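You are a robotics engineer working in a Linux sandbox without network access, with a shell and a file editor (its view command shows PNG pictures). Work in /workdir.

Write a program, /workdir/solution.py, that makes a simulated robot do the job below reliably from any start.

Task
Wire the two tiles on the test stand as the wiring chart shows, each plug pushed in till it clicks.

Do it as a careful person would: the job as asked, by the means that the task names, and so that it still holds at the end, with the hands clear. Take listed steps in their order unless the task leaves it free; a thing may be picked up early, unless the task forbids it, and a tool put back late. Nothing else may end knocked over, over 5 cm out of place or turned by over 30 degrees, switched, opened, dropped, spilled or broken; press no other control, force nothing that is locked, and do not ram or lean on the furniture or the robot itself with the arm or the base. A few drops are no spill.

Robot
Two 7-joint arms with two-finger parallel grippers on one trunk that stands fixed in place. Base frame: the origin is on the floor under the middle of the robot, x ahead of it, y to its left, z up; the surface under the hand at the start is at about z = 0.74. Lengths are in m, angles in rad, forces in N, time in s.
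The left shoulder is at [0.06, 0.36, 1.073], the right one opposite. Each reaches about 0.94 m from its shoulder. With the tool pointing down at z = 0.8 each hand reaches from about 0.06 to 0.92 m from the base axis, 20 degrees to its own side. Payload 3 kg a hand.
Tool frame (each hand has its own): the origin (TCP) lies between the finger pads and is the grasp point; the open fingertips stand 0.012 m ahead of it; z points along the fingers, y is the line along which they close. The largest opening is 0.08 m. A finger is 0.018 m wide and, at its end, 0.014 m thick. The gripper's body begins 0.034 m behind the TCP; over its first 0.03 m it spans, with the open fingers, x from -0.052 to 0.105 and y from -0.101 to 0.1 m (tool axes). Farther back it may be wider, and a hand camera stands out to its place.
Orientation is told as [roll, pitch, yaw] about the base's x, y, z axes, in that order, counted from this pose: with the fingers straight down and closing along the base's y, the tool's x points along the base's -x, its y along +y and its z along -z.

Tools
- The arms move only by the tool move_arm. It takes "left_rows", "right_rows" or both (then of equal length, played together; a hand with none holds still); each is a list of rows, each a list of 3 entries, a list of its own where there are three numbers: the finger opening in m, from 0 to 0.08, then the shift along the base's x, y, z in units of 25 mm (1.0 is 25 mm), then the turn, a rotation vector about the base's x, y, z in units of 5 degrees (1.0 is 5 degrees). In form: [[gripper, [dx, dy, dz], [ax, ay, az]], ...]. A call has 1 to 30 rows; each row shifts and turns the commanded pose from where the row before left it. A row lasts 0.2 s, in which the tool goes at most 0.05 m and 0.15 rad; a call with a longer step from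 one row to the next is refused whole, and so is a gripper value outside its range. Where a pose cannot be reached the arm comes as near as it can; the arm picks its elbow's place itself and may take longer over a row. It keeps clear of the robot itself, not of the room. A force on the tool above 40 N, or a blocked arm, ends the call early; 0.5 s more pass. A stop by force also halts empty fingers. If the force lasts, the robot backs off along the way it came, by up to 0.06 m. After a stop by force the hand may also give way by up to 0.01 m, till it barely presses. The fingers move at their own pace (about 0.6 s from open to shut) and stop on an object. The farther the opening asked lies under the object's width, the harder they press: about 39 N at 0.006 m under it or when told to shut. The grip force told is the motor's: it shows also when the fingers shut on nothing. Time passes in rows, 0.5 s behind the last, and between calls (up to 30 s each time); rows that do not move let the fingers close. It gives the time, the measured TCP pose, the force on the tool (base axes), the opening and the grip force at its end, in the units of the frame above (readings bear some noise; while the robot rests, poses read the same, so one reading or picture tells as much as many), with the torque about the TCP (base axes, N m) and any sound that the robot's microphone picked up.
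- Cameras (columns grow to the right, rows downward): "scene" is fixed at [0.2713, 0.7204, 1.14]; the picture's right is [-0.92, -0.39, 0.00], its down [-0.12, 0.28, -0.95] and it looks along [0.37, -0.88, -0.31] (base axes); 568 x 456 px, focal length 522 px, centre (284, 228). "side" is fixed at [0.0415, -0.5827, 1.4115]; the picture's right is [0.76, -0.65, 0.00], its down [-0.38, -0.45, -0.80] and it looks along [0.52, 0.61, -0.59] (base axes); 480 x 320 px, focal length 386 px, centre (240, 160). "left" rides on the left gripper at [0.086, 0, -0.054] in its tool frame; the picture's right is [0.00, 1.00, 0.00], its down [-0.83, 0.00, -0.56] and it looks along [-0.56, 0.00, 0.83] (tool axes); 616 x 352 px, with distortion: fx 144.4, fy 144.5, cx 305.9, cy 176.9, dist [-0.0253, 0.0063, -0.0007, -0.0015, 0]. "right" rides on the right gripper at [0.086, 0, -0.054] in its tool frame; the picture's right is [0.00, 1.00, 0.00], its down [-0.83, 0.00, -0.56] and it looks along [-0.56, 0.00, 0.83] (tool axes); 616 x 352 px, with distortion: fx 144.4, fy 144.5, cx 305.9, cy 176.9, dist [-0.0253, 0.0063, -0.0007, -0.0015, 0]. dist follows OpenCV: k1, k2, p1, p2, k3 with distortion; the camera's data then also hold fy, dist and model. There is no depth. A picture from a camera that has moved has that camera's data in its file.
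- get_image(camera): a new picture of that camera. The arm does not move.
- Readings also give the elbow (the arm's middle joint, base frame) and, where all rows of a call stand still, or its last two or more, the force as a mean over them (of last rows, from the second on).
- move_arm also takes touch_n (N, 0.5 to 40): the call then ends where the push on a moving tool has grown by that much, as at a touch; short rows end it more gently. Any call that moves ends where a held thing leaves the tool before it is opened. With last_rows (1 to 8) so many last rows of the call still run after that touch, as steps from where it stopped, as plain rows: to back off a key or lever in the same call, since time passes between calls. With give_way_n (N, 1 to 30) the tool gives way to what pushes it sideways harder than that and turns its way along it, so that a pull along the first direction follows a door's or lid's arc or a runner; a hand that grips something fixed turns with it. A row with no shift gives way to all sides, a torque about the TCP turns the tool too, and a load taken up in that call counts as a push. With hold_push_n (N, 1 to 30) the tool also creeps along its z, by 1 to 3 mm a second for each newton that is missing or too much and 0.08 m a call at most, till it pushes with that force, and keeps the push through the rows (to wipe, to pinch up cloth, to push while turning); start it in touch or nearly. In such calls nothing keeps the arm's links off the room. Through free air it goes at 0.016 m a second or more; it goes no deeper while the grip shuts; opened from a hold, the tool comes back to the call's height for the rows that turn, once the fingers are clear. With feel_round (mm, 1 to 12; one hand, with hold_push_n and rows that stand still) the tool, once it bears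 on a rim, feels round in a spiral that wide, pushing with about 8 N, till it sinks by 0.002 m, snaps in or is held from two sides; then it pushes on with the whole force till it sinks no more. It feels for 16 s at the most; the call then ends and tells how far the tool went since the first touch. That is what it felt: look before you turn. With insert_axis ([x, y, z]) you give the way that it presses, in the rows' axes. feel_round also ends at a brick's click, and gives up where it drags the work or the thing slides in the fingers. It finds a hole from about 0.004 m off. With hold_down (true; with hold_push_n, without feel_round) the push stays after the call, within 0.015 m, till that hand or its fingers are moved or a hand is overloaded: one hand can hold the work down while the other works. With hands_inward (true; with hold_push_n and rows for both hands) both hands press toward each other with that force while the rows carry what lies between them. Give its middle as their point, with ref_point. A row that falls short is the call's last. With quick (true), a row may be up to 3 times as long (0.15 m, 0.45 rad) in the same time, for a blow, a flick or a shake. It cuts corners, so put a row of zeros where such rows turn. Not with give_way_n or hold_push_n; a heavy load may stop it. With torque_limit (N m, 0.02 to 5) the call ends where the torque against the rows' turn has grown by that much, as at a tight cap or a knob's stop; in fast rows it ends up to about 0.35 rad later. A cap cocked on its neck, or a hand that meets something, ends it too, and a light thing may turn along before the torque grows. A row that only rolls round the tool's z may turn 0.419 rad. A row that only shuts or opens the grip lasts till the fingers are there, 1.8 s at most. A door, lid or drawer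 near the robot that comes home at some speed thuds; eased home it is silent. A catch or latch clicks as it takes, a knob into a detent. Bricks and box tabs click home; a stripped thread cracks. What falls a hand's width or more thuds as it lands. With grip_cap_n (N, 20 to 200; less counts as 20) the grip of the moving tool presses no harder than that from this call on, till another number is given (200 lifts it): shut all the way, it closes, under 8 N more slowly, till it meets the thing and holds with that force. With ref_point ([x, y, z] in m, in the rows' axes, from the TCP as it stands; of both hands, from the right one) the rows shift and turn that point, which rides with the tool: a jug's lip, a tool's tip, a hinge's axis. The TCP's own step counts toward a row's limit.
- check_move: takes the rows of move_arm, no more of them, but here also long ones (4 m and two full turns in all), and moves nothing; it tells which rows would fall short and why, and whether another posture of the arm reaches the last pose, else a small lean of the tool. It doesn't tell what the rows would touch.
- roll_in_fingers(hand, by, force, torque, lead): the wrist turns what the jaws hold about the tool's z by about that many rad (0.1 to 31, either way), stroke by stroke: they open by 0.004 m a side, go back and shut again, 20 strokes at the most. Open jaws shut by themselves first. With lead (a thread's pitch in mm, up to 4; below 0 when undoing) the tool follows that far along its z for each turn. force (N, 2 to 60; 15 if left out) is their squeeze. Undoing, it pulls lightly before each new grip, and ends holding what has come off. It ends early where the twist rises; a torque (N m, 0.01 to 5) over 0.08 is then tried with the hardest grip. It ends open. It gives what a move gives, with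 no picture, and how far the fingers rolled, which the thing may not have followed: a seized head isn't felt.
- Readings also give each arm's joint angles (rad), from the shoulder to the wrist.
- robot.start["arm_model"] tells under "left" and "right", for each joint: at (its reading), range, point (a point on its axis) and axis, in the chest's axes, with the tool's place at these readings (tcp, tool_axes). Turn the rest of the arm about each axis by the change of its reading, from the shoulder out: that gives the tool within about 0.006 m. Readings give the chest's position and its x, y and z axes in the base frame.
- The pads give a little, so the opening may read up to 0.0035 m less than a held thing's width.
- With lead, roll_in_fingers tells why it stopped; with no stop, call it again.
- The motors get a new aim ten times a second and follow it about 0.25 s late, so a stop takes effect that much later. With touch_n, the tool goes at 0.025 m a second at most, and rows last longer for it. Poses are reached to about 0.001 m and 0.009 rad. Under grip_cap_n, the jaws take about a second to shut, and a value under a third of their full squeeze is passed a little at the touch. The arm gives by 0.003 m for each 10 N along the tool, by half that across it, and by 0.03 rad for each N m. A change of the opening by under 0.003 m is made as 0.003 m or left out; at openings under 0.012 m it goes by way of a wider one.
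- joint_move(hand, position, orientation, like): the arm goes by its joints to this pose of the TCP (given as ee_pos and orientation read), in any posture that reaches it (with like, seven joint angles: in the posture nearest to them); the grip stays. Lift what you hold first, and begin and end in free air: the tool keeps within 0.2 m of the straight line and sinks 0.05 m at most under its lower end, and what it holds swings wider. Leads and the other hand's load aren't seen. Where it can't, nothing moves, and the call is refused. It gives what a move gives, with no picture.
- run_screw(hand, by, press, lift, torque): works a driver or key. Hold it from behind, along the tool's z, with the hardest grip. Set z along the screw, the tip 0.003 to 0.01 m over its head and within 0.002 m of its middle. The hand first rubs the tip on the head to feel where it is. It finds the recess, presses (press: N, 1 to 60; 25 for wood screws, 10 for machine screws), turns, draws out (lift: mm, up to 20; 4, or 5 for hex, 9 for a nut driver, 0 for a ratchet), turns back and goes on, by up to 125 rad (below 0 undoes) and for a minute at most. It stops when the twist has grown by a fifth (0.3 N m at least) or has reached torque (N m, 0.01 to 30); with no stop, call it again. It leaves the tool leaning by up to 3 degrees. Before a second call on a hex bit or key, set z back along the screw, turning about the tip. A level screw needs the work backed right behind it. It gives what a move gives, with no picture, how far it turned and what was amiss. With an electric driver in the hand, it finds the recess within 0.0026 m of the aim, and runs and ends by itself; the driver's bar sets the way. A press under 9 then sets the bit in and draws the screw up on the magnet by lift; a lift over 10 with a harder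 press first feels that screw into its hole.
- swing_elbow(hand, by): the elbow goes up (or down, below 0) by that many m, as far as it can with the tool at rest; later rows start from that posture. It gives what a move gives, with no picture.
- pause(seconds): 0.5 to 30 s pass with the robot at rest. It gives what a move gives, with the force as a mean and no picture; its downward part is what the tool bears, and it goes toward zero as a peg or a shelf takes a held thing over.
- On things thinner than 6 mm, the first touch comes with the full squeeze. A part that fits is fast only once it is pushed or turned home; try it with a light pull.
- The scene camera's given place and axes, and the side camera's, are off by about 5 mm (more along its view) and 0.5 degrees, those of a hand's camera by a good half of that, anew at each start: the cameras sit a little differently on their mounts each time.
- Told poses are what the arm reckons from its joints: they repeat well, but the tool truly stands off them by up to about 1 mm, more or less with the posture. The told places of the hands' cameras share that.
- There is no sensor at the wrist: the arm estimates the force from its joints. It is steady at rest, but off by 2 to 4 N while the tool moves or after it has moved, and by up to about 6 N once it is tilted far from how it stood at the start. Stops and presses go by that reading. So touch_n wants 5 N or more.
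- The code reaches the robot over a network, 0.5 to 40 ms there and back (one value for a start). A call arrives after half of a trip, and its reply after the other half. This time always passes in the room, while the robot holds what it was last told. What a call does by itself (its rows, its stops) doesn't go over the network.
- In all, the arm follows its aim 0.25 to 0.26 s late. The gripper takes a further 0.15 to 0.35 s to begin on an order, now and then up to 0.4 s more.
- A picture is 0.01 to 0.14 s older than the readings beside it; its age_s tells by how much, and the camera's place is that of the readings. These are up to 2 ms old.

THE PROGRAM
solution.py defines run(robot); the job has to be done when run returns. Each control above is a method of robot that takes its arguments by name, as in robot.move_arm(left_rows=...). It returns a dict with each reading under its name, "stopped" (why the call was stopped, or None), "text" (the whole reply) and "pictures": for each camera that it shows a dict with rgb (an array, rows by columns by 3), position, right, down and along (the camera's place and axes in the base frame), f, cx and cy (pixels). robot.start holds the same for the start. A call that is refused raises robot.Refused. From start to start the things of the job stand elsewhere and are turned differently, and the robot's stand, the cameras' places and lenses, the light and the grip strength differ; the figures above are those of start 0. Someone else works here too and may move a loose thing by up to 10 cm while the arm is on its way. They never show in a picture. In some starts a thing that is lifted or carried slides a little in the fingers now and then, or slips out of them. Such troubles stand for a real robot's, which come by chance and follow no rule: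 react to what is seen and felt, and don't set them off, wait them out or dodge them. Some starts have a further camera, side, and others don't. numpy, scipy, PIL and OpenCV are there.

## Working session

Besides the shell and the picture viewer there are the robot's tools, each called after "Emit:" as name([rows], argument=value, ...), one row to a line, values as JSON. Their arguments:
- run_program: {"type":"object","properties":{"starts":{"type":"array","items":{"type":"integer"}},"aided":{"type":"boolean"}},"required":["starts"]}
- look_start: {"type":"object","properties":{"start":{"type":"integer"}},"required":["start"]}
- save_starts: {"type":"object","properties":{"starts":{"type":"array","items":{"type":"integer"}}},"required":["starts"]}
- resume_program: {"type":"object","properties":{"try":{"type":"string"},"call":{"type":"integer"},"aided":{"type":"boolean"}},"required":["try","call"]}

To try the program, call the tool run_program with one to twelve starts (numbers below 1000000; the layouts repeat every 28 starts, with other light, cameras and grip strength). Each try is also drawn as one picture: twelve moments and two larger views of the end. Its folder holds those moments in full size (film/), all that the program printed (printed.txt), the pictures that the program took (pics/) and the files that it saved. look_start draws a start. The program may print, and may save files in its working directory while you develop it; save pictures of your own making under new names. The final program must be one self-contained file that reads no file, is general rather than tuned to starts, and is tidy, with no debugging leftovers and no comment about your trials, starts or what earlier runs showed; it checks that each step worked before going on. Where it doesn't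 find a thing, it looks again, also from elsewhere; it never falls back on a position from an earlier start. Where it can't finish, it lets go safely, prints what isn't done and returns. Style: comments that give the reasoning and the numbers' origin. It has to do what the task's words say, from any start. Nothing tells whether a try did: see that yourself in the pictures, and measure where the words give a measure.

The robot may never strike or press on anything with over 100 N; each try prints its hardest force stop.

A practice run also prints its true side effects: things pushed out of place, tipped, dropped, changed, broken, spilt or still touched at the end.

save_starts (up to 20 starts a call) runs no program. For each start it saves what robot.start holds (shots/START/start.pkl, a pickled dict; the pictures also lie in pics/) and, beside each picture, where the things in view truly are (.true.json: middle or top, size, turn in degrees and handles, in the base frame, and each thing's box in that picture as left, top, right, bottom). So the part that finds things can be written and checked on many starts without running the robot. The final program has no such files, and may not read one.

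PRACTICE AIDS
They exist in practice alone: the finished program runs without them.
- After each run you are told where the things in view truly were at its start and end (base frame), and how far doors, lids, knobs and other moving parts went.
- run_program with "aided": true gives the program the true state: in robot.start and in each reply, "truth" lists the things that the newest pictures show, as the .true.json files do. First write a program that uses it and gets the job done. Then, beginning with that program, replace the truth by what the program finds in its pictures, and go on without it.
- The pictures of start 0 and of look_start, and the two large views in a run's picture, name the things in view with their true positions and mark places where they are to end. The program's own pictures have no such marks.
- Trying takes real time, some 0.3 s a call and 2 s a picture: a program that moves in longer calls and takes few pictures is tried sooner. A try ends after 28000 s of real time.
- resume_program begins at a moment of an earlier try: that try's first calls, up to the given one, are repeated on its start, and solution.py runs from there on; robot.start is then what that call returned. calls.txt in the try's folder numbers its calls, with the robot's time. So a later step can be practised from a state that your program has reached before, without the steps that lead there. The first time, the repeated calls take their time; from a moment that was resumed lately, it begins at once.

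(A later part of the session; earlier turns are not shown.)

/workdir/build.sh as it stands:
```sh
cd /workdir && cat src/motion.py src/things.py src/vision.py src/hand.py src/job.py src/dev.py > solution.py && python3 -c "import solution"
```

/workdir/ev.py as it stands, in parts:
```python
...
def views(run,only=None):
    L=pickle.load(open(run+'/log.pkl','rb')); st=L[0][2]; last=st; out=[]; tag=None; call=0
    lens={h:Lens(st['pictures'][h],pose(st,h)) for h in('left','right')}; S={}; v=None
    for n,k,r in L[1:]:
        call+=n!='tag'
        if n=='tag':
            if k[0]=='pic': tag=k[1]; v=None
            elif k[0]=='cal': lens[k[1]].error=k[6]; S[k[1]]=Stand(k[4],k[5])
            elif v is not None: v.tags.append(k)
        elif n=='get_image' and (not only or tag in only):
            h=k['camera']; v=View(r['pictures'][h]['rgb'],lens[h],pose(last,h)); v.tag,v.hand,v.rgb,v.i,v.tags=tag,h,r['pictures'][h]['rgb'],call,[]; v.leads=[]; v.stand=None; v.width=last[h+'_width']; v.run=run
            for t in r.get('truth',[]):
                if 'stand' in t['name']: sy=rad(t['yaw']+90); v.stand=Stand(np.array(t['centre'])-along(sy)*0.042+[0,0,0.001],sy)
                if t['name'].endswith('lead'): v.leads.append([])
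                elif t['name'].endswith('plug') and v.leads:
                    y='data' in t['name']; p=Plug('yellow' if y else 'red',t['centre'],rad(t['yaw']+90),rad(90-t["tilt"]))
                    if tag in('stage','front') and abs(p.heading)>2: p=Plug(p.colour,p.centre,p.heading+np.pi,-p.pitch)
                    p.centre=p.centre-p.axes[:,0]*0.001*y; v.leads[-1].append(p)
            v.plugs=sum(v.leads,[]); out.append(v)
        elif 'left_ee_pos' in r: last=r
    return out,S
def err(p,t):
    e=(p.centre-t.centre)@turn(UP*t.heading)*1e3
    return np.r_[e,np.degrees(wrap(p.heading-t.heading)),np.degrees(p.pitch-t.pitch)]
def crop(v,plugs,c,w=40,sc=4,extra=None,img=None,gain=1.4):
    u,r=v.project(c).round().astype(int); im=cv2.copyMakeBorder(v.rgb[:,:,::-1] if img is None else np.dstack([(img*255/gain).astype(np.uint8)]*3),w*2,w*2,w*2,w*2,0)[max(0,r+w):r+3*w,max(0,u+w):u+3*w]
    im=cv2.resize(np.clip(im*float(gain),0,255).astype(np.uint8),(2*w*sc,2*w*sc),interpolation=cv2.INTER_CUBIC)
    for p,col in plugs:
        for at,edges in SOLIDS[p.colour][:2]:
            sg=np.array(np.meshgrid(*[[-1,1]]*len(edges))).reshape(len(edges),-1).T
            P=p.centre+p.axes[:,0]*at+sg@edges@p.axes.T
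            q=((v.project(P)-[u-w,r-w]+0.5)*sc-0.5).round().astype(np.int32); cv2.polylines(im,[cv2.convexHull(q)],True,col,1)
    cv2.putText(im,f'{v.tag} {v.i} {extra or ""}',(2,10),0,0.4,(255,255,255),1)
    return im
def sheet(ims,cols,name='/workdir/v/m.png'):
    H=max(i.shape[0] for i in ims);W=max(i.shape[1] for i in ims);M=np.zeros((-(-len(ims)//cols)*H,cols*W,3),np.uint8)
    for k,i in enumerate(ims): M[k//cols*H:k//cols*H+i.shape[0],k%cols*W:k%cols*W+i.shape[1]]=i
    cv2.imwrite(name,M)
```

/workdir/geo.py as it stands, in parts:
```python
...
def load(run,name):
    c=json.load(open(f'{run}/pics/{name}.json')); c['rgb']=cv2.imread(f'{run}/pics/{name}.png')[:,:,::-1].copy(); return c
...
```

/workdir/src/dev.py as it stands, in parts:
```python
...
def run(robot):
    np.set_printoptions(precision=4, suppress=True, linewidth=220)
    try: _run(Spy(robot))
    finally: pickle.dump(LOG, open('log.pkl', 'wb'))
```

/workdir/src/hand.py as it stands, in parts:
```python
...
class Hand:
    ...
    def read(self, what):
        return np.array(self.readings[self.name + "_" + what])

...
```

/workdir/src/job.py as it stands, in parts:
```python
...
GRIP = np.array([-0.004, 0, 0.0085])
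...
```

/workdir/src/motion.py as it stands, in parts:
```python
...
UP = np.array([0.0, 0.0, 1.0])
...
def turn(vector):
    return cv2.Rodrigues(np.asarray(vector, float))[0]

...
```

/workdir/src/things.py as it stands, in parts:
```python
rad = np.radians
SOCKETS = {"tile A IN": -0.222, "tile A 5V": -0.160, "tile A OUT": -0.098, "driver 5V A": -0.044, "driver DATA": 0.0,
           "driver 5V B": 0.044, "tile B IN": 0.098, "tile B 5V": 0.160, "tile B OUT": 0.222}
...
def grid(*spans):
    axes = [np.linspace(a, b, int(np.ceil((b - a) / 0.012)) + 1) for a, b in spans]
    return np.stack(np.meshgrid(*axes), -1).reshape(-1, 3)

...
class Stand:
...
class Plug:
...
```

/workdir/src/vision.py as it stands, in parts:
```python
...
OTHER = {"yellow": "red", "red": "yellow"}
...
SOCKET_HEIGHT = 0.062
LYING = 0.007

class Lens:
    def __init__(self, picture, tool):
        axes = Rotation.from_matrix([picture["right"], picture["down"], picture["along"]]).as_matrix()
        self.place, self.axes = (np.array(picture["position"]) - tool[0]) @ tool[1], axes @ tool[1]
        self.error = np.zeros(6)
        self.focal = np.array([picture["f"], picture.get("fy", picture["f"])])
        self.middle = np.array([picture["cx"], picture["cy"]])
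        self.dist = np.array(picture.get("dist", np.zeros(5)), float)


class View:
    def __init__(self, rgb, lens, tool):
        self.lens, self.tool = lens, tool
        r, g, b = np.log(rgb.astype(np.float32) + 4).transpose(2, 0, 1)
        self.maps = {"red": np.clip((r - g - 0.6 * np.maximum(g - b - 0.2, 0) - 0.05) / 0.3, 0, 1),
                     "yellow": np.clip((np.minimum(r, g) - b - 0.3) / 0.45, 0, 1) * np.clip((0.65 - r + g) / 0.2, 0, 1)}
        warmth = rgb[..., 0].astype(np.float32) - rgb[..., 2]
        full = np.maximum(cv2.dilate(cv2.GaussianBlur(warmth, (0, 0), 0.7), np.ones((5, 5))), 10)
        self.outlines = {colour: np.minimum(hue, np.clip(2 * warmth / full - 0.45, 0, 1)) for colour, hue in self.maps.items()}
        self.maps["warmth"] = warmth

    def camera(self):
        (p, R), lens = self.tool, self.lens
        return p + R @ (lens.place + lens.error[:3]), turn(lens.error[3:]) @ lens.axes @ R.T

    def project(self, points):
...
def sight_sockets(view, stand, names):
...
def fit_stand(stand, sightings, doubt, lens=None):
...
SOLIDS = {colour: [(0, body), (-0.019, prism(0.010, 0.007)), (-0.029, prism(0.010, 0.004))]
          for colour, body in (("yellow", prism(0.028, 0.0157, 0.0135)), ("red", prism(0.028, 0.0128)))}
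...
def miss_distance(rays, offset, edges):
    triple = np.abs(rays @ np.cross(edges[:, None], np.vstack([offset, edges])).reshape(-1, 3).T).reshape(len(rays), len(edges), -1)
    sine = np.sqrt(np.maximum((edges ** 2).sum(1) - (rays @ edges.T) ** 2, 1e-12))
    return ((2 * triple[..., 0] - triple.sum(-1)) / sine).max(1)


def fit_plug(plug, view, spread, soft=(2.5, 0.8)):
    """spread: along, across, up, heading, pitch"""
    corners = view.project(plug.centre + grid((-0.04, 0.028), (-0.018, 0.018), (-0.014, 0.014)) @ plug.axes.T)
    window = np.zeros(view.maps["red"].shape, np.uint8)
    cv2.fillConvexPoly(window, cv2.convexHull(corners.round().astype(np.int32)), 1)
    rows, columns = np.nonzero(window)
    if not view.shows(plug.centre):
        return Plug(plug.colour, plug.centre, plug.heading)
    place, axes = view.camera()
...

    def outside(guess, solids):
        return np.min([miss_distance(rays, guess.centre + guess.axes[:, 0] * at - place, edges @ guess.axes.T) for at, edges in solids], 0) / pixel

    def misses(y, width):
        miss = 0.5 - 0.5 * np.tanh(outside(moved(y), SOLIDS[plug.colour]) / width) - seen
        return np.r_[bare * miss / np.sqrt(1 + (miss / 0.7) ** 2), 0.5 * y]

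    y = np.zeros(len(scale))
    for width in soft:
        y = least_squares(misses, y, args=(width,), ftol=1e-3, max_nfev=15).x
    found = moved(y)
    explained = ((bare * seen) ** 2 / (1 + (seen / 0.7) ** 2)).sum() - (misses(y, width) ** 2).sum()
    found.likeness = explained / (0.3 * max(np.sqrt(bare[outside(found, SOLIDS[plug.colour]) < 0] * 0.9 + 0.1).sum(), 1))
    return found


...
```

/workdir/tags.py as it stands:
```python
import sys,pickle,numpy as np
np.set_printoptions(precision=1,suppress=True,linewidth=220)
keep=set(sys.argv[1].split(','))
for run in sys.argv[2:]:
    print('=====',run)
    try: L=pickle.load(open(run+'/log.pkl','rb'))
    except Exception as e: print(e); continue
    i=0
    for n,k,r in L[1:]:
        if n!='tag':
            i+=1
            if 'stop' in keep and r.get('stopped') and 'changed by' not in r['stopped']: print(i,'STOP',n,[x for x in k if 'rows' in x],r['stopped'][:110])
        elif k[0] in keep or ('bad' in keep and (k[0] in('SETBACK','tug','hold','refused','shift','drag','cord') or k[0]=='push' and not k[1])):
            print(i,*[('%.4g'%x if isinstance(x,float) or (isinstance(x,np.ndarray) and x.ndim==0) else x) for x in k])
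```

View /workdir/v/m.png

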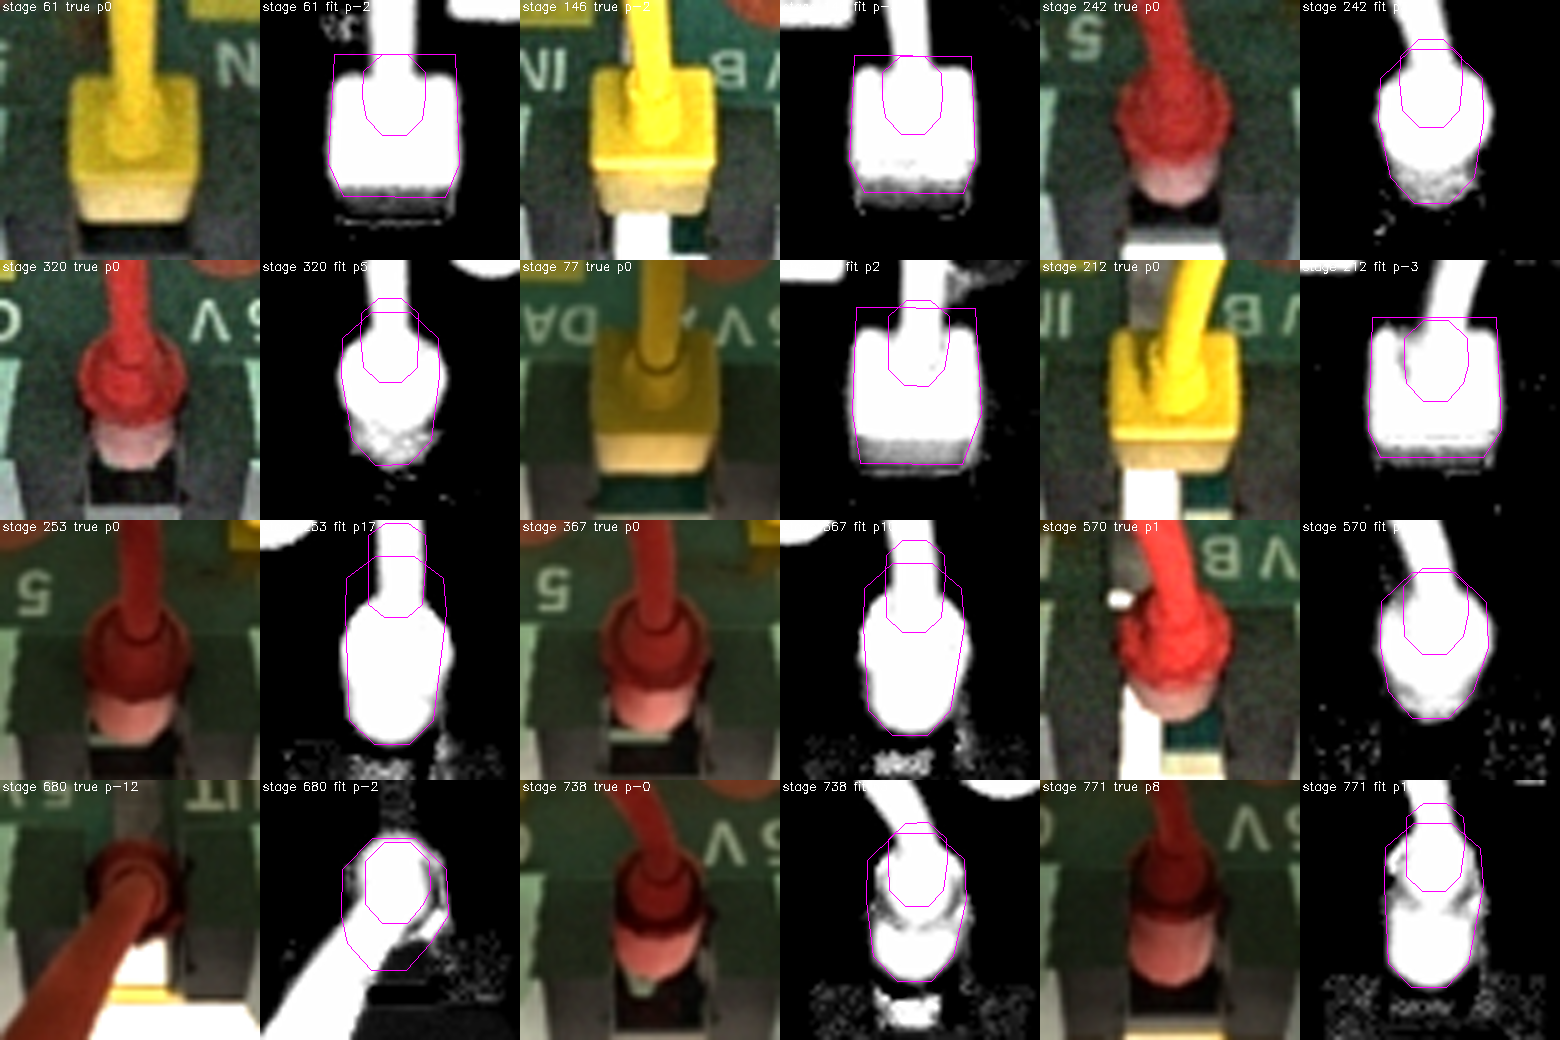

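```bash
cd /workdir && ls old; python3 - <<'E'
import pickle,collections
for r in('012_start0','013_start4','014_start0'):
    L=pickle.load(open(f'runs/{r}/log.pkl','rb'))
    print(r,len(L),collections.Counter(n for n,k,x in L))
    print(collections.Counter((k[0],k[1] if k[0]=='pic' else '') if isinstance(k,tuple) else str(k)[:30] for n,k,x in L if n=='tag'))
    print([ (n,k) for n,k,x in L[:30] if n in('tag','get_image')][:8])
E
```

```text
dev.py
exp1.py
exp2.py
hand0.py
job0.py
motion.py
things.py
vision.py
012_start0 459 Counter({'move_arm': 249, 'tag': 102, 'get_image': 63, 'joint_move': 44, 'start': 1})
Counter({('pic', 'cal'): 12, ('pic', 'over'): 10, ('pick', ''): 8, ('pic', 'above'): 8, ('pic', 'near'): 8, ('pic', 'lifted'): 8, ('carry', ''): 8, ('hold', ''): 8, ('pic', 'stage'): 8, ('pic', 'front'): 8, ('push', ''): 8, ('lead', ''): 4, ('slid', ''): 3, ('pic', 'survey'): 1})
[('tag', ('pic', 'survey')), ('get_image', {'camera': 'left'}), ('tag', ('pic', 'cal')), ('get_image', {'camera': 'left'}), ('tag', ('pic', 'cal')), ('get_image', {'camera': 'left'}), ('tag', ('pic', 'cal')), ('get_image', {'camera': 'left'})]
013_start4 509 Counter({'move_arm': 296, 'tag': 105, 'get_image': 63, 'joint_move': 44, 'start': 1})
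Counter({('pic', 'cal'): 12, ('pic', 'over'): 10, ('pick', ''): 8, ('pic', 'above'): 8, ('pic', 'near'): 8, ('pic', 'lifted'): 8, ('carry', ''): 8, ('hold', ''): 8, ('pic', 'stage'): 8, ('pic', 'front'): 8, ('push', ''): 8, ('slid', ''): 6, ('lead', ''): 4, ('pic', 'survey'): 1})
[('tag', ('pic', 'survey')), ('get_image', {'camera': 'left'}), ('tag', ('pic', 'cal')), ('get_image', {'camera': 'left'}), ('tag', ('pic', 'cal')), ('get_image', {'camera': 'left'}), ('tag', ('pic', 'cal')), ('get_image', {'camera': 'left'})]
014_start0 522 Counter({'move_arm': 294, 'tag': 126, 'get_image': 57, 'joint_move': 44, 'start': 1})
Counter({('fit', ''): 16, ('pic', 'cal'): 12, ('pic', 'over'): 10, ('pic', 'stage'): 9, ('restand', ''): 9, ('held', ''): 9, ('pic', 'front'): 9, ('push', ''): 9, ('lead', ''): 8, ('pick', ''): 8, ('pic', 'above'): 8, ('pic', 'near'): 8, ('width', ''): 8, ('cal', ''): 2, ('pic', 'survey'): 1})
[('tag', ('pic', 'survey')), ('get_image', {'camera': 'left'}), ('tag', ('pic', 'cal')), ('get_image', {'camera': 'left'}), ('tag', ('pic', 'cal')), ('get_image', {'camera': 'left'}), ('tag', ('pic', 'cal')), ('get_image', {'camera': 'left'})]
```

```bash
cd /workdir && export OMP_NUM_THREADS=1 && cat > mkset.py <<'E'
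exec(open('/workdir/ev.py').read())
out=[]
for r in sys.argv[2:]:
    V,S=views(r); st=pickle.load(open(r+'/log.pkl','rb'))[0][2]
    if not S:
        for h in('left','right'):
            C=[v for v in V if v.tag=='cal' and v.hand==h]; s=[v.stand for v in V if v.stand][0]
            for _ in range(3): s,m=fit_stand(s,[x for v in C for x in sight_sockets(v,s,SOCKETS)],0.02,C[0].lens)
            S[h]=s
    for v in V:
        if v.tag in('stage','front','near','above') and v.plugs and v.stand:
            t=min(v.plugs,key=lambda p:np.linalg.norm(p.centre-v.tool[0]))
            out.append(dict(run=r[5:],i=v.i,tag=v.tag,hand=v.hand,rgb=v.rgb,lens=v.lens.__dict__,tool=v.tool,t=(t.colour,t.centre,t.heading,t.pitch),S=(S[v.hand].origin,S[v.hand].heading),T=(v.stand.origin,v.stand.heading),width=v.width,first=st['pictures'][v.hand]['rgb']))
pickle.dump(out,open(sys.argv[1],'wb')); print(len(out))
E
python3 mkset.py v/set.pkl runs/012_* runs/013_* runs/014_* && cat > hs.py <<'E'
exec(open('/workdir/ev.py').read())
def load(tags,name='v/set.pkl'):
    out=[]
    for d in pickle.load(open(name,'rb')):
        if d['tag'] not in tags: continue
        lens=Lens.__new__(Lens); lens.__dict__.update(d['lens'])
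        if 'white_of' in globals(): lens.white=white_of(d['first'])
        v=View(d['rgb'],lens,d['tool']); v.rgb,v.tag,v.i,v.run,v.hand,v.width=d['rgb'],d['tag'],d['i'],d['run'],d['hand'],d['width']
        v.t=Plug(*d['t']); v.S=Stand(*d['S']); v.T=Stand(*d['T']); out.append(v)
    return out
E
cat > ev9.py <<'E'
exec(open('/workdir/hs.py').read())
V=load(('stage',)); print(len(V))
ims=[crop(v,[],v.t.centre,24,2,'p%.0f'%np.degrees(v.t.pitch),gain=1.5) for v in V]
sheet(ims,15)
E
python3 ev9.py
```

```text
394
108
```

View /workdir/v/m.png

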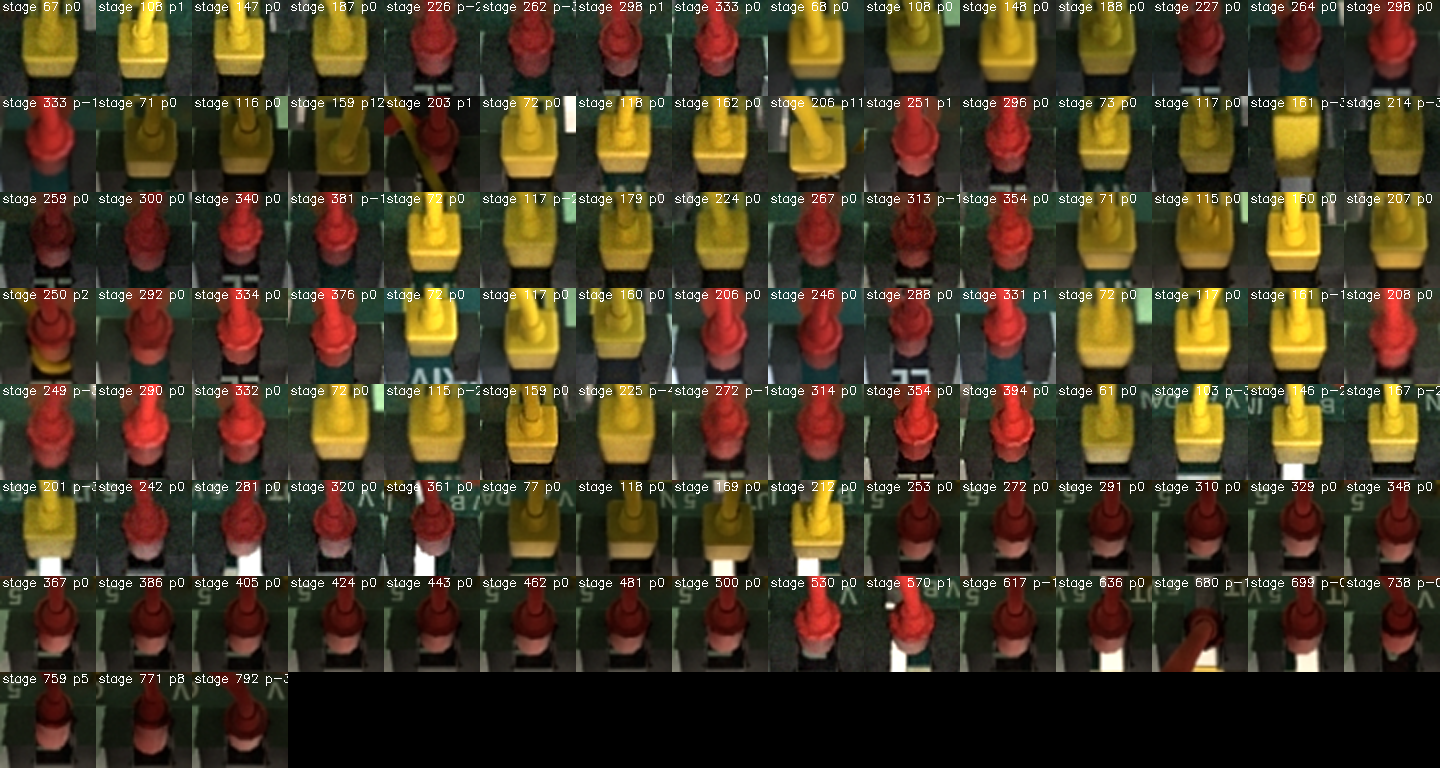

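```bash
cd /workdir && export OMP_NUM_THREADS=1 && cat > t1.py <<'E'
exec(open('/workdir/hs.py').read())
V=load(('stage',))
for v in V:
    if abs(v.t.pitch)>rad(3):
        L=pickle.load(open('runs/'+v.run+'/log.pkl','rb')); r=[x for n,k,x in L[1:] if n!='tag'][v.i-1]
        t=min([t for t in r['truth'] if t['name'].endswith('plug')],key=lambda t:np.linalg.norm(np.array(t['centre'])-v.tool[0]))
        print(v.run,v.i,{k:t[k] for k in t if k not in('box',)},(v.t.centre-v.tool[0])@turn(UP*v.T.heading)*1e3,np.degrees(v.T.heading))
E
python3 t1.py
```

```text
013_start2 159 {'name': 'data plug', 'centre': [0.582, 0.132, 0.834], 'size': [0.016, 0.014, 0.051], 'yaw': -85.0, 'tilt': 78, 'foot_top_z': [0.822, 0.847]} [ 1.8 -0.3 -8.7] 5.0
013_start3 206 {'name': 'data plug', 'centre': [0.72, 0.034, 0.829], 'size': [0.016, 0.014, 0.051], 'yaw': -91.0, 'tilt': 79, 'foot_top_z': [0.817, 0.841]} [ -1.1   0.5 -14.7] -1.0
013_start4 161 {'name': 'data plug', 'centre': [0.755, -0.146, 0.826], 'size': [0.016, 0.014, 0.051], 'yaw': -89.0, 'tilt': 124, 'foot_top_z': [0.806, 0.846]} [  3.5   0.1 -16.4] 1.0
013_start9 225 {'name': 'data plug', 'centre': [0.697, 0.086, 0.833], 'size': [0.016, 0.014, 0.051], 'yaw': -85.0, 'tilt': 94, 'foot_top_z': [0.825, 0.842]} [ 1.8  0.2 -9.1] 5.0
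014_start2 680 {'name': 'power plug', 'centre': [0.592, 0.105, 0.854], 'size': [0.014, 0.014, 0.048], 'yaw': 80.0, 'tilt': 78, 'foot_top_z': [0.84, 0.869]} [10.1  0.5 -7.7] 5.0
014_start2 759 {'name': 'power plug', 'centre': [0.582, 0.22, 0.851], 'size': [0.014, 0.014, 0.048], 'yaw': 126.0, 'tilt': 95, 'foot_top_z': [0.841, 0.86]} [ 11.7  -0.  -10.8] 5.0
014_start2 771 {'name': 'power plug', 'centre': [0.586, 0.17, 0.851], 'size': [0.014, 0.014, 0.048], 'yaw': 138.0, 'tilt': 98, 'foot_top_z': [0.84, 0.862]} [ 10.9  -0.5 -10.9] 5.0
```

```bash
cd /workdir && export OMP_NUM_THREADS=1 && python3 - <<'E'
s=open('ev.py').read()
s=s.replace('rad(90-t["tilt"]))','rad(t["tilt"]-90))').replace("if tag in('stage','front') and abs(p.heading)>2: p=Plug(p.colour,p.centre,p.heading+np.pi,-p.pitch)","if tag in('stage','front') and np.linalg.norm(p.centre-v.tool[0])<0.03: p=Plug(p.colour,p.centre,np.arctan2(-v.tool[1][1,0],-v.tool[1][0,0]),p.pitch)")
open('ev.py','w').write(s)
E
python3 mkset.py v/set.pkl runs/012_* runs/013_* runs/014_* && cat > t2.py <<'E'
exec(open('/workdir/hs.py').read())
V=load(('near',)); E=[]; ims=[]
for v in V:
    t=v.t; p=fit_plug(Plug(t.colour,np.r_[t.centre[:2]+np.random.randn(2)*0.001,v.S.origin[2]-SOCKET_HEIGHT+LYING],t.heading),v,(0.004,0.004,0,0.3,0)); e=err(p,t); E.append(np.r_[e,t.colour=='red',p.likeness])
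    if abs(e[0])>2 or abs(e[3])>5 or p.likeness<0.8: ims+=[crop(v,[(t,(0,255,0))],t.centre,32,3,v.run[4:]+' %.1f %.0f'%(e[0],e[3]),gain=2),crop(v,[(p,(255,0,255))],t.centre,32,3,'%.2f'%p.likeness,v.outlines[p.colour])]
E=np.array(E)
for c in(0,1): X=E[E[:,5]==c]; print(c,len(X),np.median(X,0),X.std(0),np.abs(X).max(0))
print(len(ims)); sheet(ims[:32],8)
E
python3 t2.py
```

```text
394
0 48 [-0.3  0.5  0.  -0.   0.   0.   1. ] [ 1.6  1.1 12.9  5.   2.2  0.   0.3] [10.1  4.6 90.1 34.8 12.   0.   1.1]
1 51 [-0.   0.6  0.7 -0.2  0.   1.   1. ] [1.3 1.  1.  6.5 3.8 0.  0.1] [ 7.   3.4  4.3 42.6 27.   1.   1.1]
12
```

View /workdir/v/m.png

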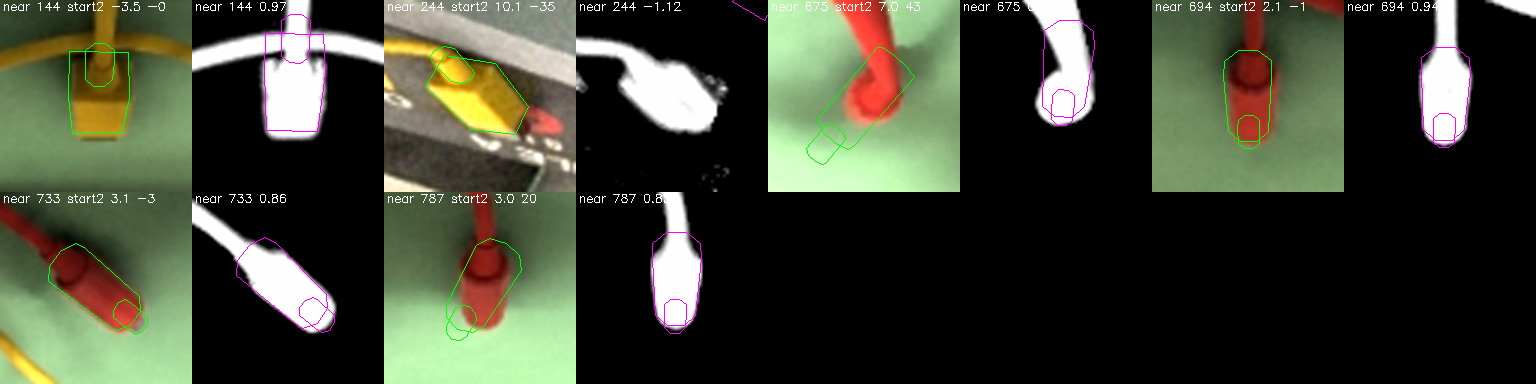

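```bash
cd /workdir && python3 tags.py stop,bad,lead,held,push,pick,width,fit runs/014_start2 | awk '$1>=590' | cut -c1-190
```

```text
===== runs/014_start2
605 lead tile A 5V ['r(-160 148 h7)', 'r(-227 114 h9)'] 10 50 0
605 pick left r(-160 148 h7) [ 0. 23.]
609 fit red [0.5 0.2 0.7] 0.2044 1.06
612 fit red [0.5 0.2 0.7] 0.2037 1.05
614 width 0.0127 [ 0.8 -0.6  0.5] [ 0.  -0.2  2.1]
617 held red [ 3.3  0.  -9. ] [ 0.1  1.2 -1.9] 15.32 0.84
621 SETBACK the plug sits askew in the fingers
624 lead tile A 5V ['r(-160 150 h7)', 'r(-225 114 h8)'] 10 50 0
624 pick left r(-160 150 h7) [ 0. 23.]
628 fit red [0.5 0.2 0.7] 0.1974 1.08
631 fit red [0.5 0.2 0.7] 0.1954 1.01
633 width 0.0127 [ 0.  -0.1 -0.4] [-1.  -0.9  3.6]
636 held red [ 4.   0.  -8.1] [-0.7  1.7 -3. ] 18.42 0.78
640 SETBACK the plug sits askew in the fingers
649 lead tile A 5V ['r(-223 116 h65)', 'r(-68 126 h-73)'] 18 42 0
649 drag left r(-68 126 h-73) [-115.5  141.7] [-70. 210.] -60
653 cord 0.0019 [-0.6 -0.6  3.6] [-1.   0.2  3.7]
668 lead tile A 5V ['r(-22 178 h-91)', 'r(-224 116 h67)'] 58 2 0
668 pick left r(-22 178 h-91) [ 0. 23.]
672 fit red [0.5 0.  0.7] -1.337 0.7
675 fit red [0.5 0.1 0.7] -1.186 0.77
677 width 0.013 [ 0.6 -0.5  0.3] [-1.6  1.   4.6]
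680 held red [ 3.4 -0.  -8.8] [1.  1.1 5.9] -2.105 0.65
684 SETBACK the plug sits askew in the fingers
687 lead tile A 5V ['r(-135 158 h59)', 'r(-54 156 h-7)'] 14 46 0
687 pick left r(-54 156 h-7) [ 0. 23.]
691 fit red [0.5 0.1 0.7] -0.03431 1.06
694 fit red [0.5 0.1 0.7] -0.03075 1.03
696 width 0.0127 [0.3 0.2 0.1] [0.8 1.6 4.1]
699 held red [ 3.7 -0.  -8.6] [-0.3  1.  -0.7] 7.393 0.93
717 push True None  -0:0 0:13 5:9 7:10 8:10 tcp d 18.9
726 lead tile A 5V ['r(-129 140 h96)', 'r(-44 16 h0)'] 25 35 0
726 pick left r(-129 140 h96) [-36.  23.]
730 fit red [0.5 0.2 0.7] 1.758 1.03
733 fit red [0.5 0.2 0.7] 1.751 1.02
735 width 0.0124 [ 1.6 -1.5  2.3] [ 3.3 -2.2  5.7]
738 held red [  5.8   0.  -10.8] [1.6 1.  0.7] 3.418 0.79
754 push False None  -2:5 1:13 2:13 2:19 tcp d 29.0
759 held red [  5.8   0.  -10.8] [1.7 1.1 1.5] 6.041 0.89
766 push False None  -1:5 0:10 1:16 tcp d 30.6
771 held red [  5.8   0.  -10.8] [1.8 1.1 1.7] 9.959 0.83
777 SETBACK the plug sits askew in the fingers
780 lead tile A 5V ['r(-191 133 h56)', 'r(-44 16 h0)'] 14 46 0
780 pick left r(-191 133 h56) [ 0. 23.]
784 fit red [0.5 0.2 0.7] 1.035 1.07
787 fit red [0.5 0.2 0.7] 1.052 0.92
789 width 0.0127 [-0.4  0.2  0. ] [ 1.3 -1.   3.5]
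792 held red [ 4.1 -0.  -8.5] [-0.9  1.   1.1] -0.8797 1
798 STOP move_arm ['right_rows'] stopped in row 1 (right hand): the force on the tool passed its limit at 40 N (the readings are from after the
810 push True None  -1:3 2:6 3:11 4:14 7:11 tcp d 20.2
```

```bash
cd /workdir && export OMP_NUM_THREADS=1 && python3 - <<'E'
s=open('src/vision.py').read()
s=s.replace('''        self.dist = np.array(picture.get("dist", np.zeros(5)), float)
''','''        self.dist = np.array(picture.get("dist", np.zeros(5)), float)
        self.white = white_of(picture["rgb"])
''')
s=s.replace('''class Lens:''','''def white_of(rgb):
    logs = np.log(rgb.reshape(-1, 3).astype(np.float32) + 4)
    tints, bright, cast = logs - logs.mean(1, keepdims=True), logs.mean(1), np.zeros(3, np.float32)
    tints = tints[(bright > np.median(bright)) & (logs.max(1) < np.log(254))]
    for width in (0.2, 0.12, 0.08):
        grey = tints[np.abs(tints - cast).max(1) < width]
        if len(grey):
            cast = np.median(grey, 0)
    return np.exp(cast)


class Lens:''')
old=s[s.index('        r, g, b = np.log(rgb'):s.index('    def camera(self)')]
new='''        rgb = rgb / lens.white
        r, g, b = np.log(rgb + 4).transpose(2, 0, 1)
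        self.maps = {"red": np.clip((r - g - 0.6 * np.maximum(g - b - 0.2, 0) - 0.05) / 0.3, 0, 1),
                     "yellow": np.clip((np.minimum(r, g) - b - 0.3) / 0.45, 0, 1) * np.clip((0.65 - r + g) / 0.2, 0, 1)}
        warmth = rgb[..., 0] - rgb[..., 2]
        full = np.maximum(cv2.dilate(cv2.GaussianBlur(warmth, (0, 0), 0.7), np.ones((5, 5))), 10)
        self.outlines = {colour: np.minimum(hue, np.clip(2 * warmth / full - 0.45, 0, 1)) for colour, hue in self.maps.items()}
        self.maps["warmth"] = warmth

'''
s=s.replace(old,new)
open('src/vision.py','w').write(s)
E
cat > t3.py <<'E'
exec(open('/workdir/hs.py').read())
def disc(d): 
    n=int(d)|1; return cv2.getStructuringElement(cv2.MORPH_ELLIPSE,(n,n))
def held_map(v,colour):
    rgb=v.rgb/v.lens.white; r,g,b=np.log(rgb+12).transpose(2,0,1)
    hue=np.clip((r-g-0.6*np.maximum(g-b-0.15,0)-0.04)/0.12,0,1) if colour=='red' else np.clip((np.minimum(r,g)-b-0.17)/0.15,0,1)*np.clip((0.55-r+g)/0.2,0,1)
    warmth=v.maps['warmth']; full=np.maximum(cv2.dilate(cv2.GaussianBlur(warmth,(0,0),0.7),np.ones((5,5))),10)
    return np.maximum(np.minimum(hue,np.clip(2*warmth/full-0.45,0,1)),cv2.erode(hue,disc(5))).astype(np.float32)
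def fit_held(plug,view,spread,soft=(2.5,0.8)):
    corners = view.project(plug.centre + grid((-0.022, 0.022), (-0.015, 0.015), (-0.016, 0.016)) @ plug.axes.T)
    window = np.zeros(view.maps["red"].shape, np.uint8)
    cv2.fillConvexPoly(window, cv2.convexHull(corners.round().astype(np.int32)), 1)
    rows, columns = np.nonzero(window)
    place, axes = view.camera(); pixel = (plug.centre - place) @ axes[2] / view.lens.focal[0]
    image=held_map(view,plug.colour); mask=(image>0.5).astype(np.uint8)
    body=cv2.dilate(cv2.morphologyEx(mask,cv2.MORPH_OPEN,disc(D/pixel)),disc(5)); cord=cv2.dilate(mask&~body,disc(7))
    view.dbg=image*(1-0.6*cord)+0.25*cord
    rays, seen = view.rays(np.c_[columns, rows].astype(float)), image[rows, columns]
    bare = (1 - view.maps[OTHER[plug.colour]][rows, columns])*(1-cord[rows,columns])
    level, scale = turn(UP * plug.heading), np.diag(spread)[np.array(spread) > 0]
    solids=SOLIDS[plug.colour][:NS]
    def moved(y):
        x = y @ scale
        return Plug(plug.colour, plug.centre + level @ x[:3], plug.heading + x[3], plug.pitch + x[4])
    def outside(guess):
        return np.min([miss_distance(rays, guess.centre + guess.axes[:, 0] * at - place, edges @ guess.axes.T) for at, edges in solids], 0) / pixel
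    def misses(y, width):
        miss = 0.5 - 0.5 * np.tanh(outside(moved(y)) / width) - seen
        return np.r_[bare * miss / np.sqrt(1 + (miss / 0.7) ** 2), 0.5 * y]
    y = np.zeros(len(scale))
    for width in soft: y = least_squares(misses, y, args=(width,), ftol=1e-3, max_nfev=15).x
    found = moved(y)
    explained = ((bare * seen) ** 2 / (1 + (seen / 0.7) ** 2)).sum() - (misses(y, width) ** 2).sum()
    found.likeness = explained / (0.33 * max(np.sqrt(bare[outside(found) < 0] * 0.9 + 0.1).sum(), 1))
    return found
D=0.012;NS=1
if __name__=='__main__':
  V=[v for v in load(('stage',)) if v.run.startswith('014') and not 300<v.i<501 or v.run=='014_start0' or v.run.startswith('013') and abs(v.t.pitch)>0.1]; ims=[]
  for v in V:
    t=v.t; hd=v.S.heading; p=fit_held(Plug(t.colour,v.tool[0]-turn(UP*hd)@GRIP,hd),v,(0.001,0.002,0.003,0,0.2)); e=err(p,t)
    tip=lambda p:(p.centre+p.axes[:,0]*0.025)[2]*1e3
    print(v.run[-1],v.i,v.hand[0],t.colour[0],e[[0,1,2,4]],'tip %.1f p %.0f L%.2f'%(tip(p)-tip(t),np.degrees(t.pitch),p.likeness))
    ims+=[crop(v,[],p.centre,26,3,'true p%.0f'%np.degrees(t.pitch),gain=2),crop(v,[(p,(255,0,255))],p.centre,26,3,'p%.0f'%np.degrees(p.pitch),v.dbg)]
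  sheet(ims,10)
E
python3 t3.py
```

```text
2 159 l y [-1.4  1.2  1.4  9.7] tip 5.6 p -12 L0.96
3 206 l y [ 0.8 -0.1 -1.  17.6] tip 6.7 p -11 L0.92
4 161 r y [ -1.3   0.2  -0.4 -12.4] tip -5.2 p 34 L0.96
0 61 l y [-1.3  0.8  1.   0.3] tip 1.1 p 0 L0.96
0 103 r y [ 0.2 -0.5  0.5 -1.3] tip -0.0 p 3 L0.95
0 146 r y [ 1.6  0.3  0.4 -2.2] tip -0.6 p 2 L0.94
0 167 r y [0.8 0.1 0.8 0.1] tip 0.8 p 2 L0.95
0 201 l y [-1.1  0.6  0.1 -2.8] tip -1.1 p 3 L0.95
0 242 l r [-1.4  0.6  1.7  0.2] tip 1.8 p 0 L0.94
0 281 l r [-1.1  0.9  0.4 -1.2] tip -0.1 p 0 L0.93
0 320 r r [-1.  -0.8 -0.3 -6.1] tip -3.0 p 0 L0.94
0 361 r r [ 1.  -0.2 -0.3 -2.2] tip -1.3 p 0 L0.94
2 77 l y [-1.   1.8  1.1 -1.1] tip 0.6 p 0 L0.95
2 118 l y [-1.6  2.1  1.1  0.3] tip 1.3 p 0 L0.97
2 169 l y [-1.   1.8  1.5 -2.4] tip 0.4 p 0 L0.95
2 212 r y [-0.5  0.   1.4 -2.4] tip 0.3 p 0 L0.93
2 253 l r [-1.3  1.3  1.6  1.5] tip 2.3 p 0 L0.97
2 272 l r [-1.2  1.5  1.5  0.8] tip 1.8 p 0 L0.97
2 291 l r [-1.5  1.3  1.   2.1] tip 2.0 p 0 L0.98
2 530 r r [ 0.6  0.2  0.7 -0.1] tip 0.7 p 0 L0.95
2 570 r r [-0.3 -0.7  1.1 -1.9] tip 0.3 p -1 L0.93
2 617 l r [-0.5  1.7  1.6  1.1] tip 2.1 p 1 L0.96
2 636 l r [-1.9  1.1  1.2 -0.6] tip 0.9 p 0 L0.98
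2 680 l r [-6.   0.9  2.   2.1] tip 2.9 p -12 L-0.01
2 699 l r [-0.8  1.8  1.4  0.4] tip 1.6 p 0 L0.98
2 738 l r [-6.6  2.   2.8  0.5] tip 3.0 p 0 L0.75
2 759 l r [-6.1  1.4  2.3 -0.8] tip 1.9 p 5 L0.86
2 771 l r [-6.1  1.9  2.4  2.3] tip 3.4 p 8 L0.76
2 792 l r [-2.   1.6  2.4  1.4] tip 3.0 p -3 L0.98
```

View /workdir/v/m.png

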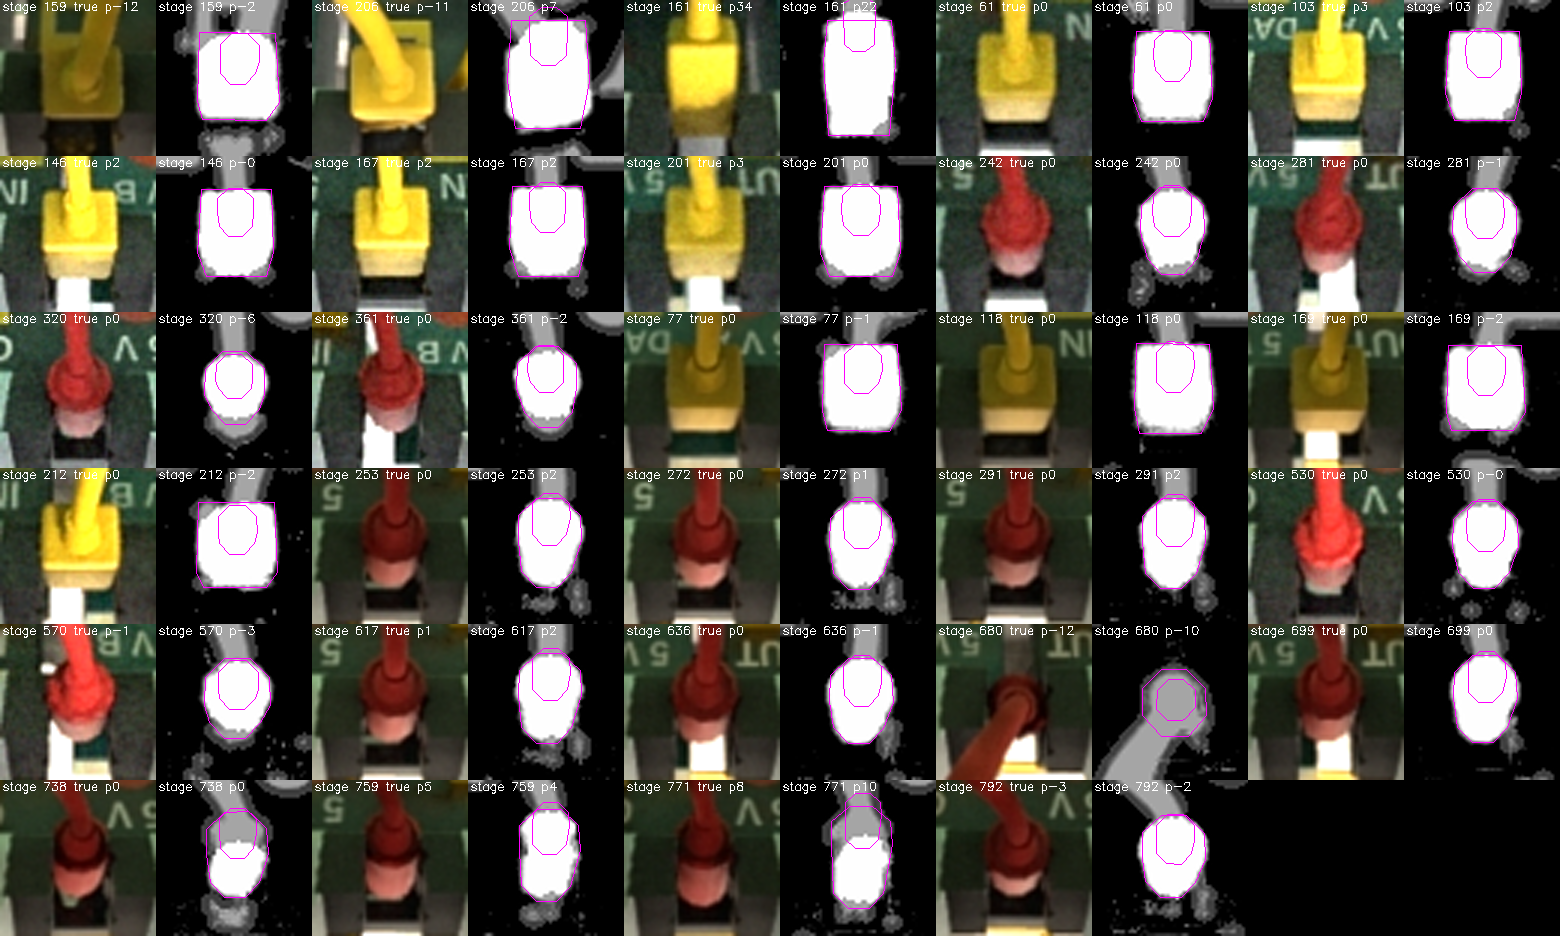

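```bash
cd /workdir && export OMP_NUM_THREADS=1 && python3 - <<'E'
s=open('src/vision.py').read()
old=s[s.index('        rgb = rgb / lens.white'):s.index('    def camera(self)')]
new='''        self.rgb = rgb / lens.white
        r, g, b = np.log(self.rgb + 4).transpose(2, 0, 1)
        self.maps = {"red": ramp(r - g - 0.6 * np.maximum(g - b - 0.2, 0), 0.05, 0.35),
                     "yellow": ramp(np.minimum(r, g) - b, 0.3, 0.75) * ramp(r - g, 0.65, 0.45),
                     "warmth": self.rgb[..., 0] - self.rgb[..., 2]}

    def outline(self, colour, pale):
        hue, warmth = self.maps[colour], self.maps["warmth"]
        if pale:
            r, g, b = np.log(self.rgb + 12).transpose(2, 0, 1)
            hue = {"red": ramp(r - g - 0.6 * np.maximum(g - b - 0.15, 0), 0.04, 0.16),
                   "yellow": ramp(np.minimum(r, g) - b, 0.17, 0.32) * ramp(r - g, 0.55, 0.35)}[colour]
        full = np.maximum(cv2.dilate(cv2.GaussianBlur(warmth, (0, 0), 0.7), np.ones((5, 5))), 10)
        return np.maximum(np.minimum(hue, ramp(warmth / full, 0.225, 0.725)), cv2.erode(hue, np.ones((5, 5))))

'''
s=s.replace(old,new)
s=s.replace('''def white_of(rgb):''','''def ramp(x, zero, one):
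    return np.clip((x - zero) / (one - zero), 0, 1)


def distance_to(mask):
    return cv2.distanceTransform((~mask).astype(np.uint8), cv2.DIST_L2, 5)


def white_of(rgb):''')
s=s.replace('def fit_plug(plug, view, spread, soft=(2.5, 0.8)):','def fit_plug(plug, view, spread, close=False, pale=False):')
old=s[s.index('    rays, seen = view.rays(np.c_'):s.index('    level, scale = turn(UP * plug.heading)')]
new='''    pixel = (plug.centre - place) @ axes[2] / view.lens.focal[0]
    image, bare, solids = view.outline(plug.colour, pale), 1 - view.maps[OTHER[plug.colour]], SOLIDS[plug.colour]
    if close:
        radius = RADIUS / pixel
        cord = (image > 0.5) & (distance_to(distance_to(image <= 0.5) > radius) > radius + 2)
        bare, solids = bare * (distance_to(cord) > 3), solids[:1]
    rays, seen, bare = view.rays(np.c_[columns, rows].astype(float)), image[rows, columns], bare[rows, columns]
'''
s=s.replace(old,new)
s=s.replace('def outside(guess, solids):','def outside(guess):').replace('outside(moved(y), SOLIDS[plug.colour])','outside(moved(y))').replace('outside(found, SOLIDS[plug.colour])','outside(found)').replace('for width in soft:','for width in (2.5, 0.8):')
s=s.replace('TIP = {','RADIUS = 0.005\nTIP = {')
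open('src/vision.py','w').write(s)
s=open('ev.py').read()
s=s.replace("v.tag,v.hand,v.rgb,v.i,v.tags=","v.tag,v.hand,v.raw,v.i,v.tags=").replace("v.rgb[:,:,::-1] if img","v.raw[:,:,::-1] if img")
open('ev.py','w').write(s)
s=open('hs.py').read().replace("v.rgb,v.tag","v.raw,v.tag"); open('hs.py','w').write(s)
s=open('mkset.py').read().replace("rgb=v.rgb","rgb=v.raw"); open('mkset.py','w').write(s)
E
cat > t3.py <<'E'
exec(open('/workdir/hs.py').read())
V=[v for v in load(('stage',)) if v.run.startswith('014') and not 300<v.i<501 or v.run=='014_start0']
N=[v for v in load(('near',)) if not(v.run=='014_start2' and v.i>640 or v.run=='013_start2' and v.i==244)]
for RADIUS in(0.004,0.0045,0.005,0.0055):
    E=[]
    for v in V:
        t=v.t; hd=v.S.heading; p=fit_plug(Plug(t.colour,v.tool[0]-turn(UP*hd)@GRIP,hd),v,(0.002,0.002,0.003,0,0.2),True,True); e=err(p,t)
        tip=lambda p:(p.centre+p.axes[:,0]*0.025)[2]*1e3
        E.append(np.r_[e[[0,1,2,4]],tip(p)-tip(t),p.likeness*10,t.colour=='red'])
    E=np.array(E)
    for c in(0,1): X=E[E[:,-1]==c,:-1]; print(RADIUS,c,np.median(X,0),X.std(0),X.min(0))
for RADIUS,close in((0,False),(0.0045,True),(0.005,True)):
    E=[];np.random.seed(0)
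    for v in N:
        t=v.t; p=fit_plug(Plug(t.colour,np.r_[t.centre[:2]+np.random.randn(2)*0.001,v.S.origin[2]-SOCKET_HEIGHT+LYING],t.heading+np.random.randn()*0.05),v,(0.004,0.004,0,0.3,0),close); e=err(p,t); E.append(np.r_[e[[0,1,3]],p.likeness*10,t.colour=='red'])
    E=np.array(E)
    for c in(0,1): X=E[E[:,-1]==c,:-1]; print('near',RADIUS,c,np.median(X,0),X.std(0),X.min(0),X.max(0))
E
python3 t3.py
```

```text
0.004 0 [-0.9  0.6  0.9 -1.1  0.6 10.4] [1.1 0.9 0.4 1.1 0.6 0.1] [-1.8 -0.6  0.3 -2.2 -0.6 10.3]
0.004 1 [-2.4  1.2  1.6  0.4  1.9 10.3] [1.4 0.8 0.8 1.9 1.5 0.7] [-4.4 -0.8  0.3 -1.   0.1  7.9]
0.0045 0 [-0.9  0.6  1.  -1.1  0.6 10.5] [1.1 0.9 0.4 1.1 0.6 0.1] [-1.8 -0.6  0.3 -2.6 -0.8 10.3]
0.0045 1 [-2.4  1.2  1.6  0.5  1.8 10.4] [1.4 0.8 0.8 2.1 1.6 0.7] [-4.4 -0.7  0.3 -3.3 -0.5  7.9]
0.005 0 [-1.1  0.6  1.  -1.2  0.6 10.4] [1.1 0.9 0.4 1.1 0.6 0.1] [-1.8 -0.6  0.3 -2.7 -0.8 10.3]
0.005 1 [-2.3  1.3  1.6  0.2  1.7 10.4] [1.3 0.8 0.7 1.  0.9 0.6] [-4.5 -0.7  0.3 -3.7 -0.7  8.4]
0.0055 0 [-1.1  0.6  1.  -1.3  0.4 10.4] [1.1 0.9 0.4 1.  0.6 0.1] [-1.8 -0.6  0.3 -2.7 -0.6 10.2]
0.0055 1 [-2.4  1.2  1.7  0.1  1.7 10.3] [1.6 0.8 0.7 1.3 1.  0.8] [-6.6 -0.7  0.3 -3.7 -0.7  7.9]
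near 0 0 [-0.4  0.5 -0.  10.2] [0.7 0.9 0.5 0.3] [-3.5 -2.2 -1.7  9.3] [ 1.   2.4  1.2 10.5]
near 0 1 [-0.   0.7 -0.2 10.3] [0.5 0.9 0.5 0.2] [-0.9 -1.5 -1.2  9.7] [ 1.7  1.8  1.  10.7]
near 0.0045 0 [-0.5  0.5 -0.3 10.2] [0.6 0.9 0.5 0.2] [-1.7 -2.1 -1.2  9.6] [ 0.9  2.5  0.9 10.6]
near 0.0045 1 [-0.1  0.7 -0.1 10.6] [0.6 0.9 0.5 0.2] [-1.3 -1.5 -1.  10. ] [ 1.6  1.8  1.1 10.8]
near 0.005 0 [-0.5  0.5 -0.3 10.2] [0.6 0.9 0.5 0.3] [-1.7 -2.1 -1.2  9.5] [ 1.1  2.5  0.9 10.6]
near 0.005 1 [ 0.2  0.7 -0.1 10.6] [0.5 0.9 0.5 0.1] [-0.5 -1.5 -1.1 10.1] [ 1.6  1.8  1.1 10.9]
```

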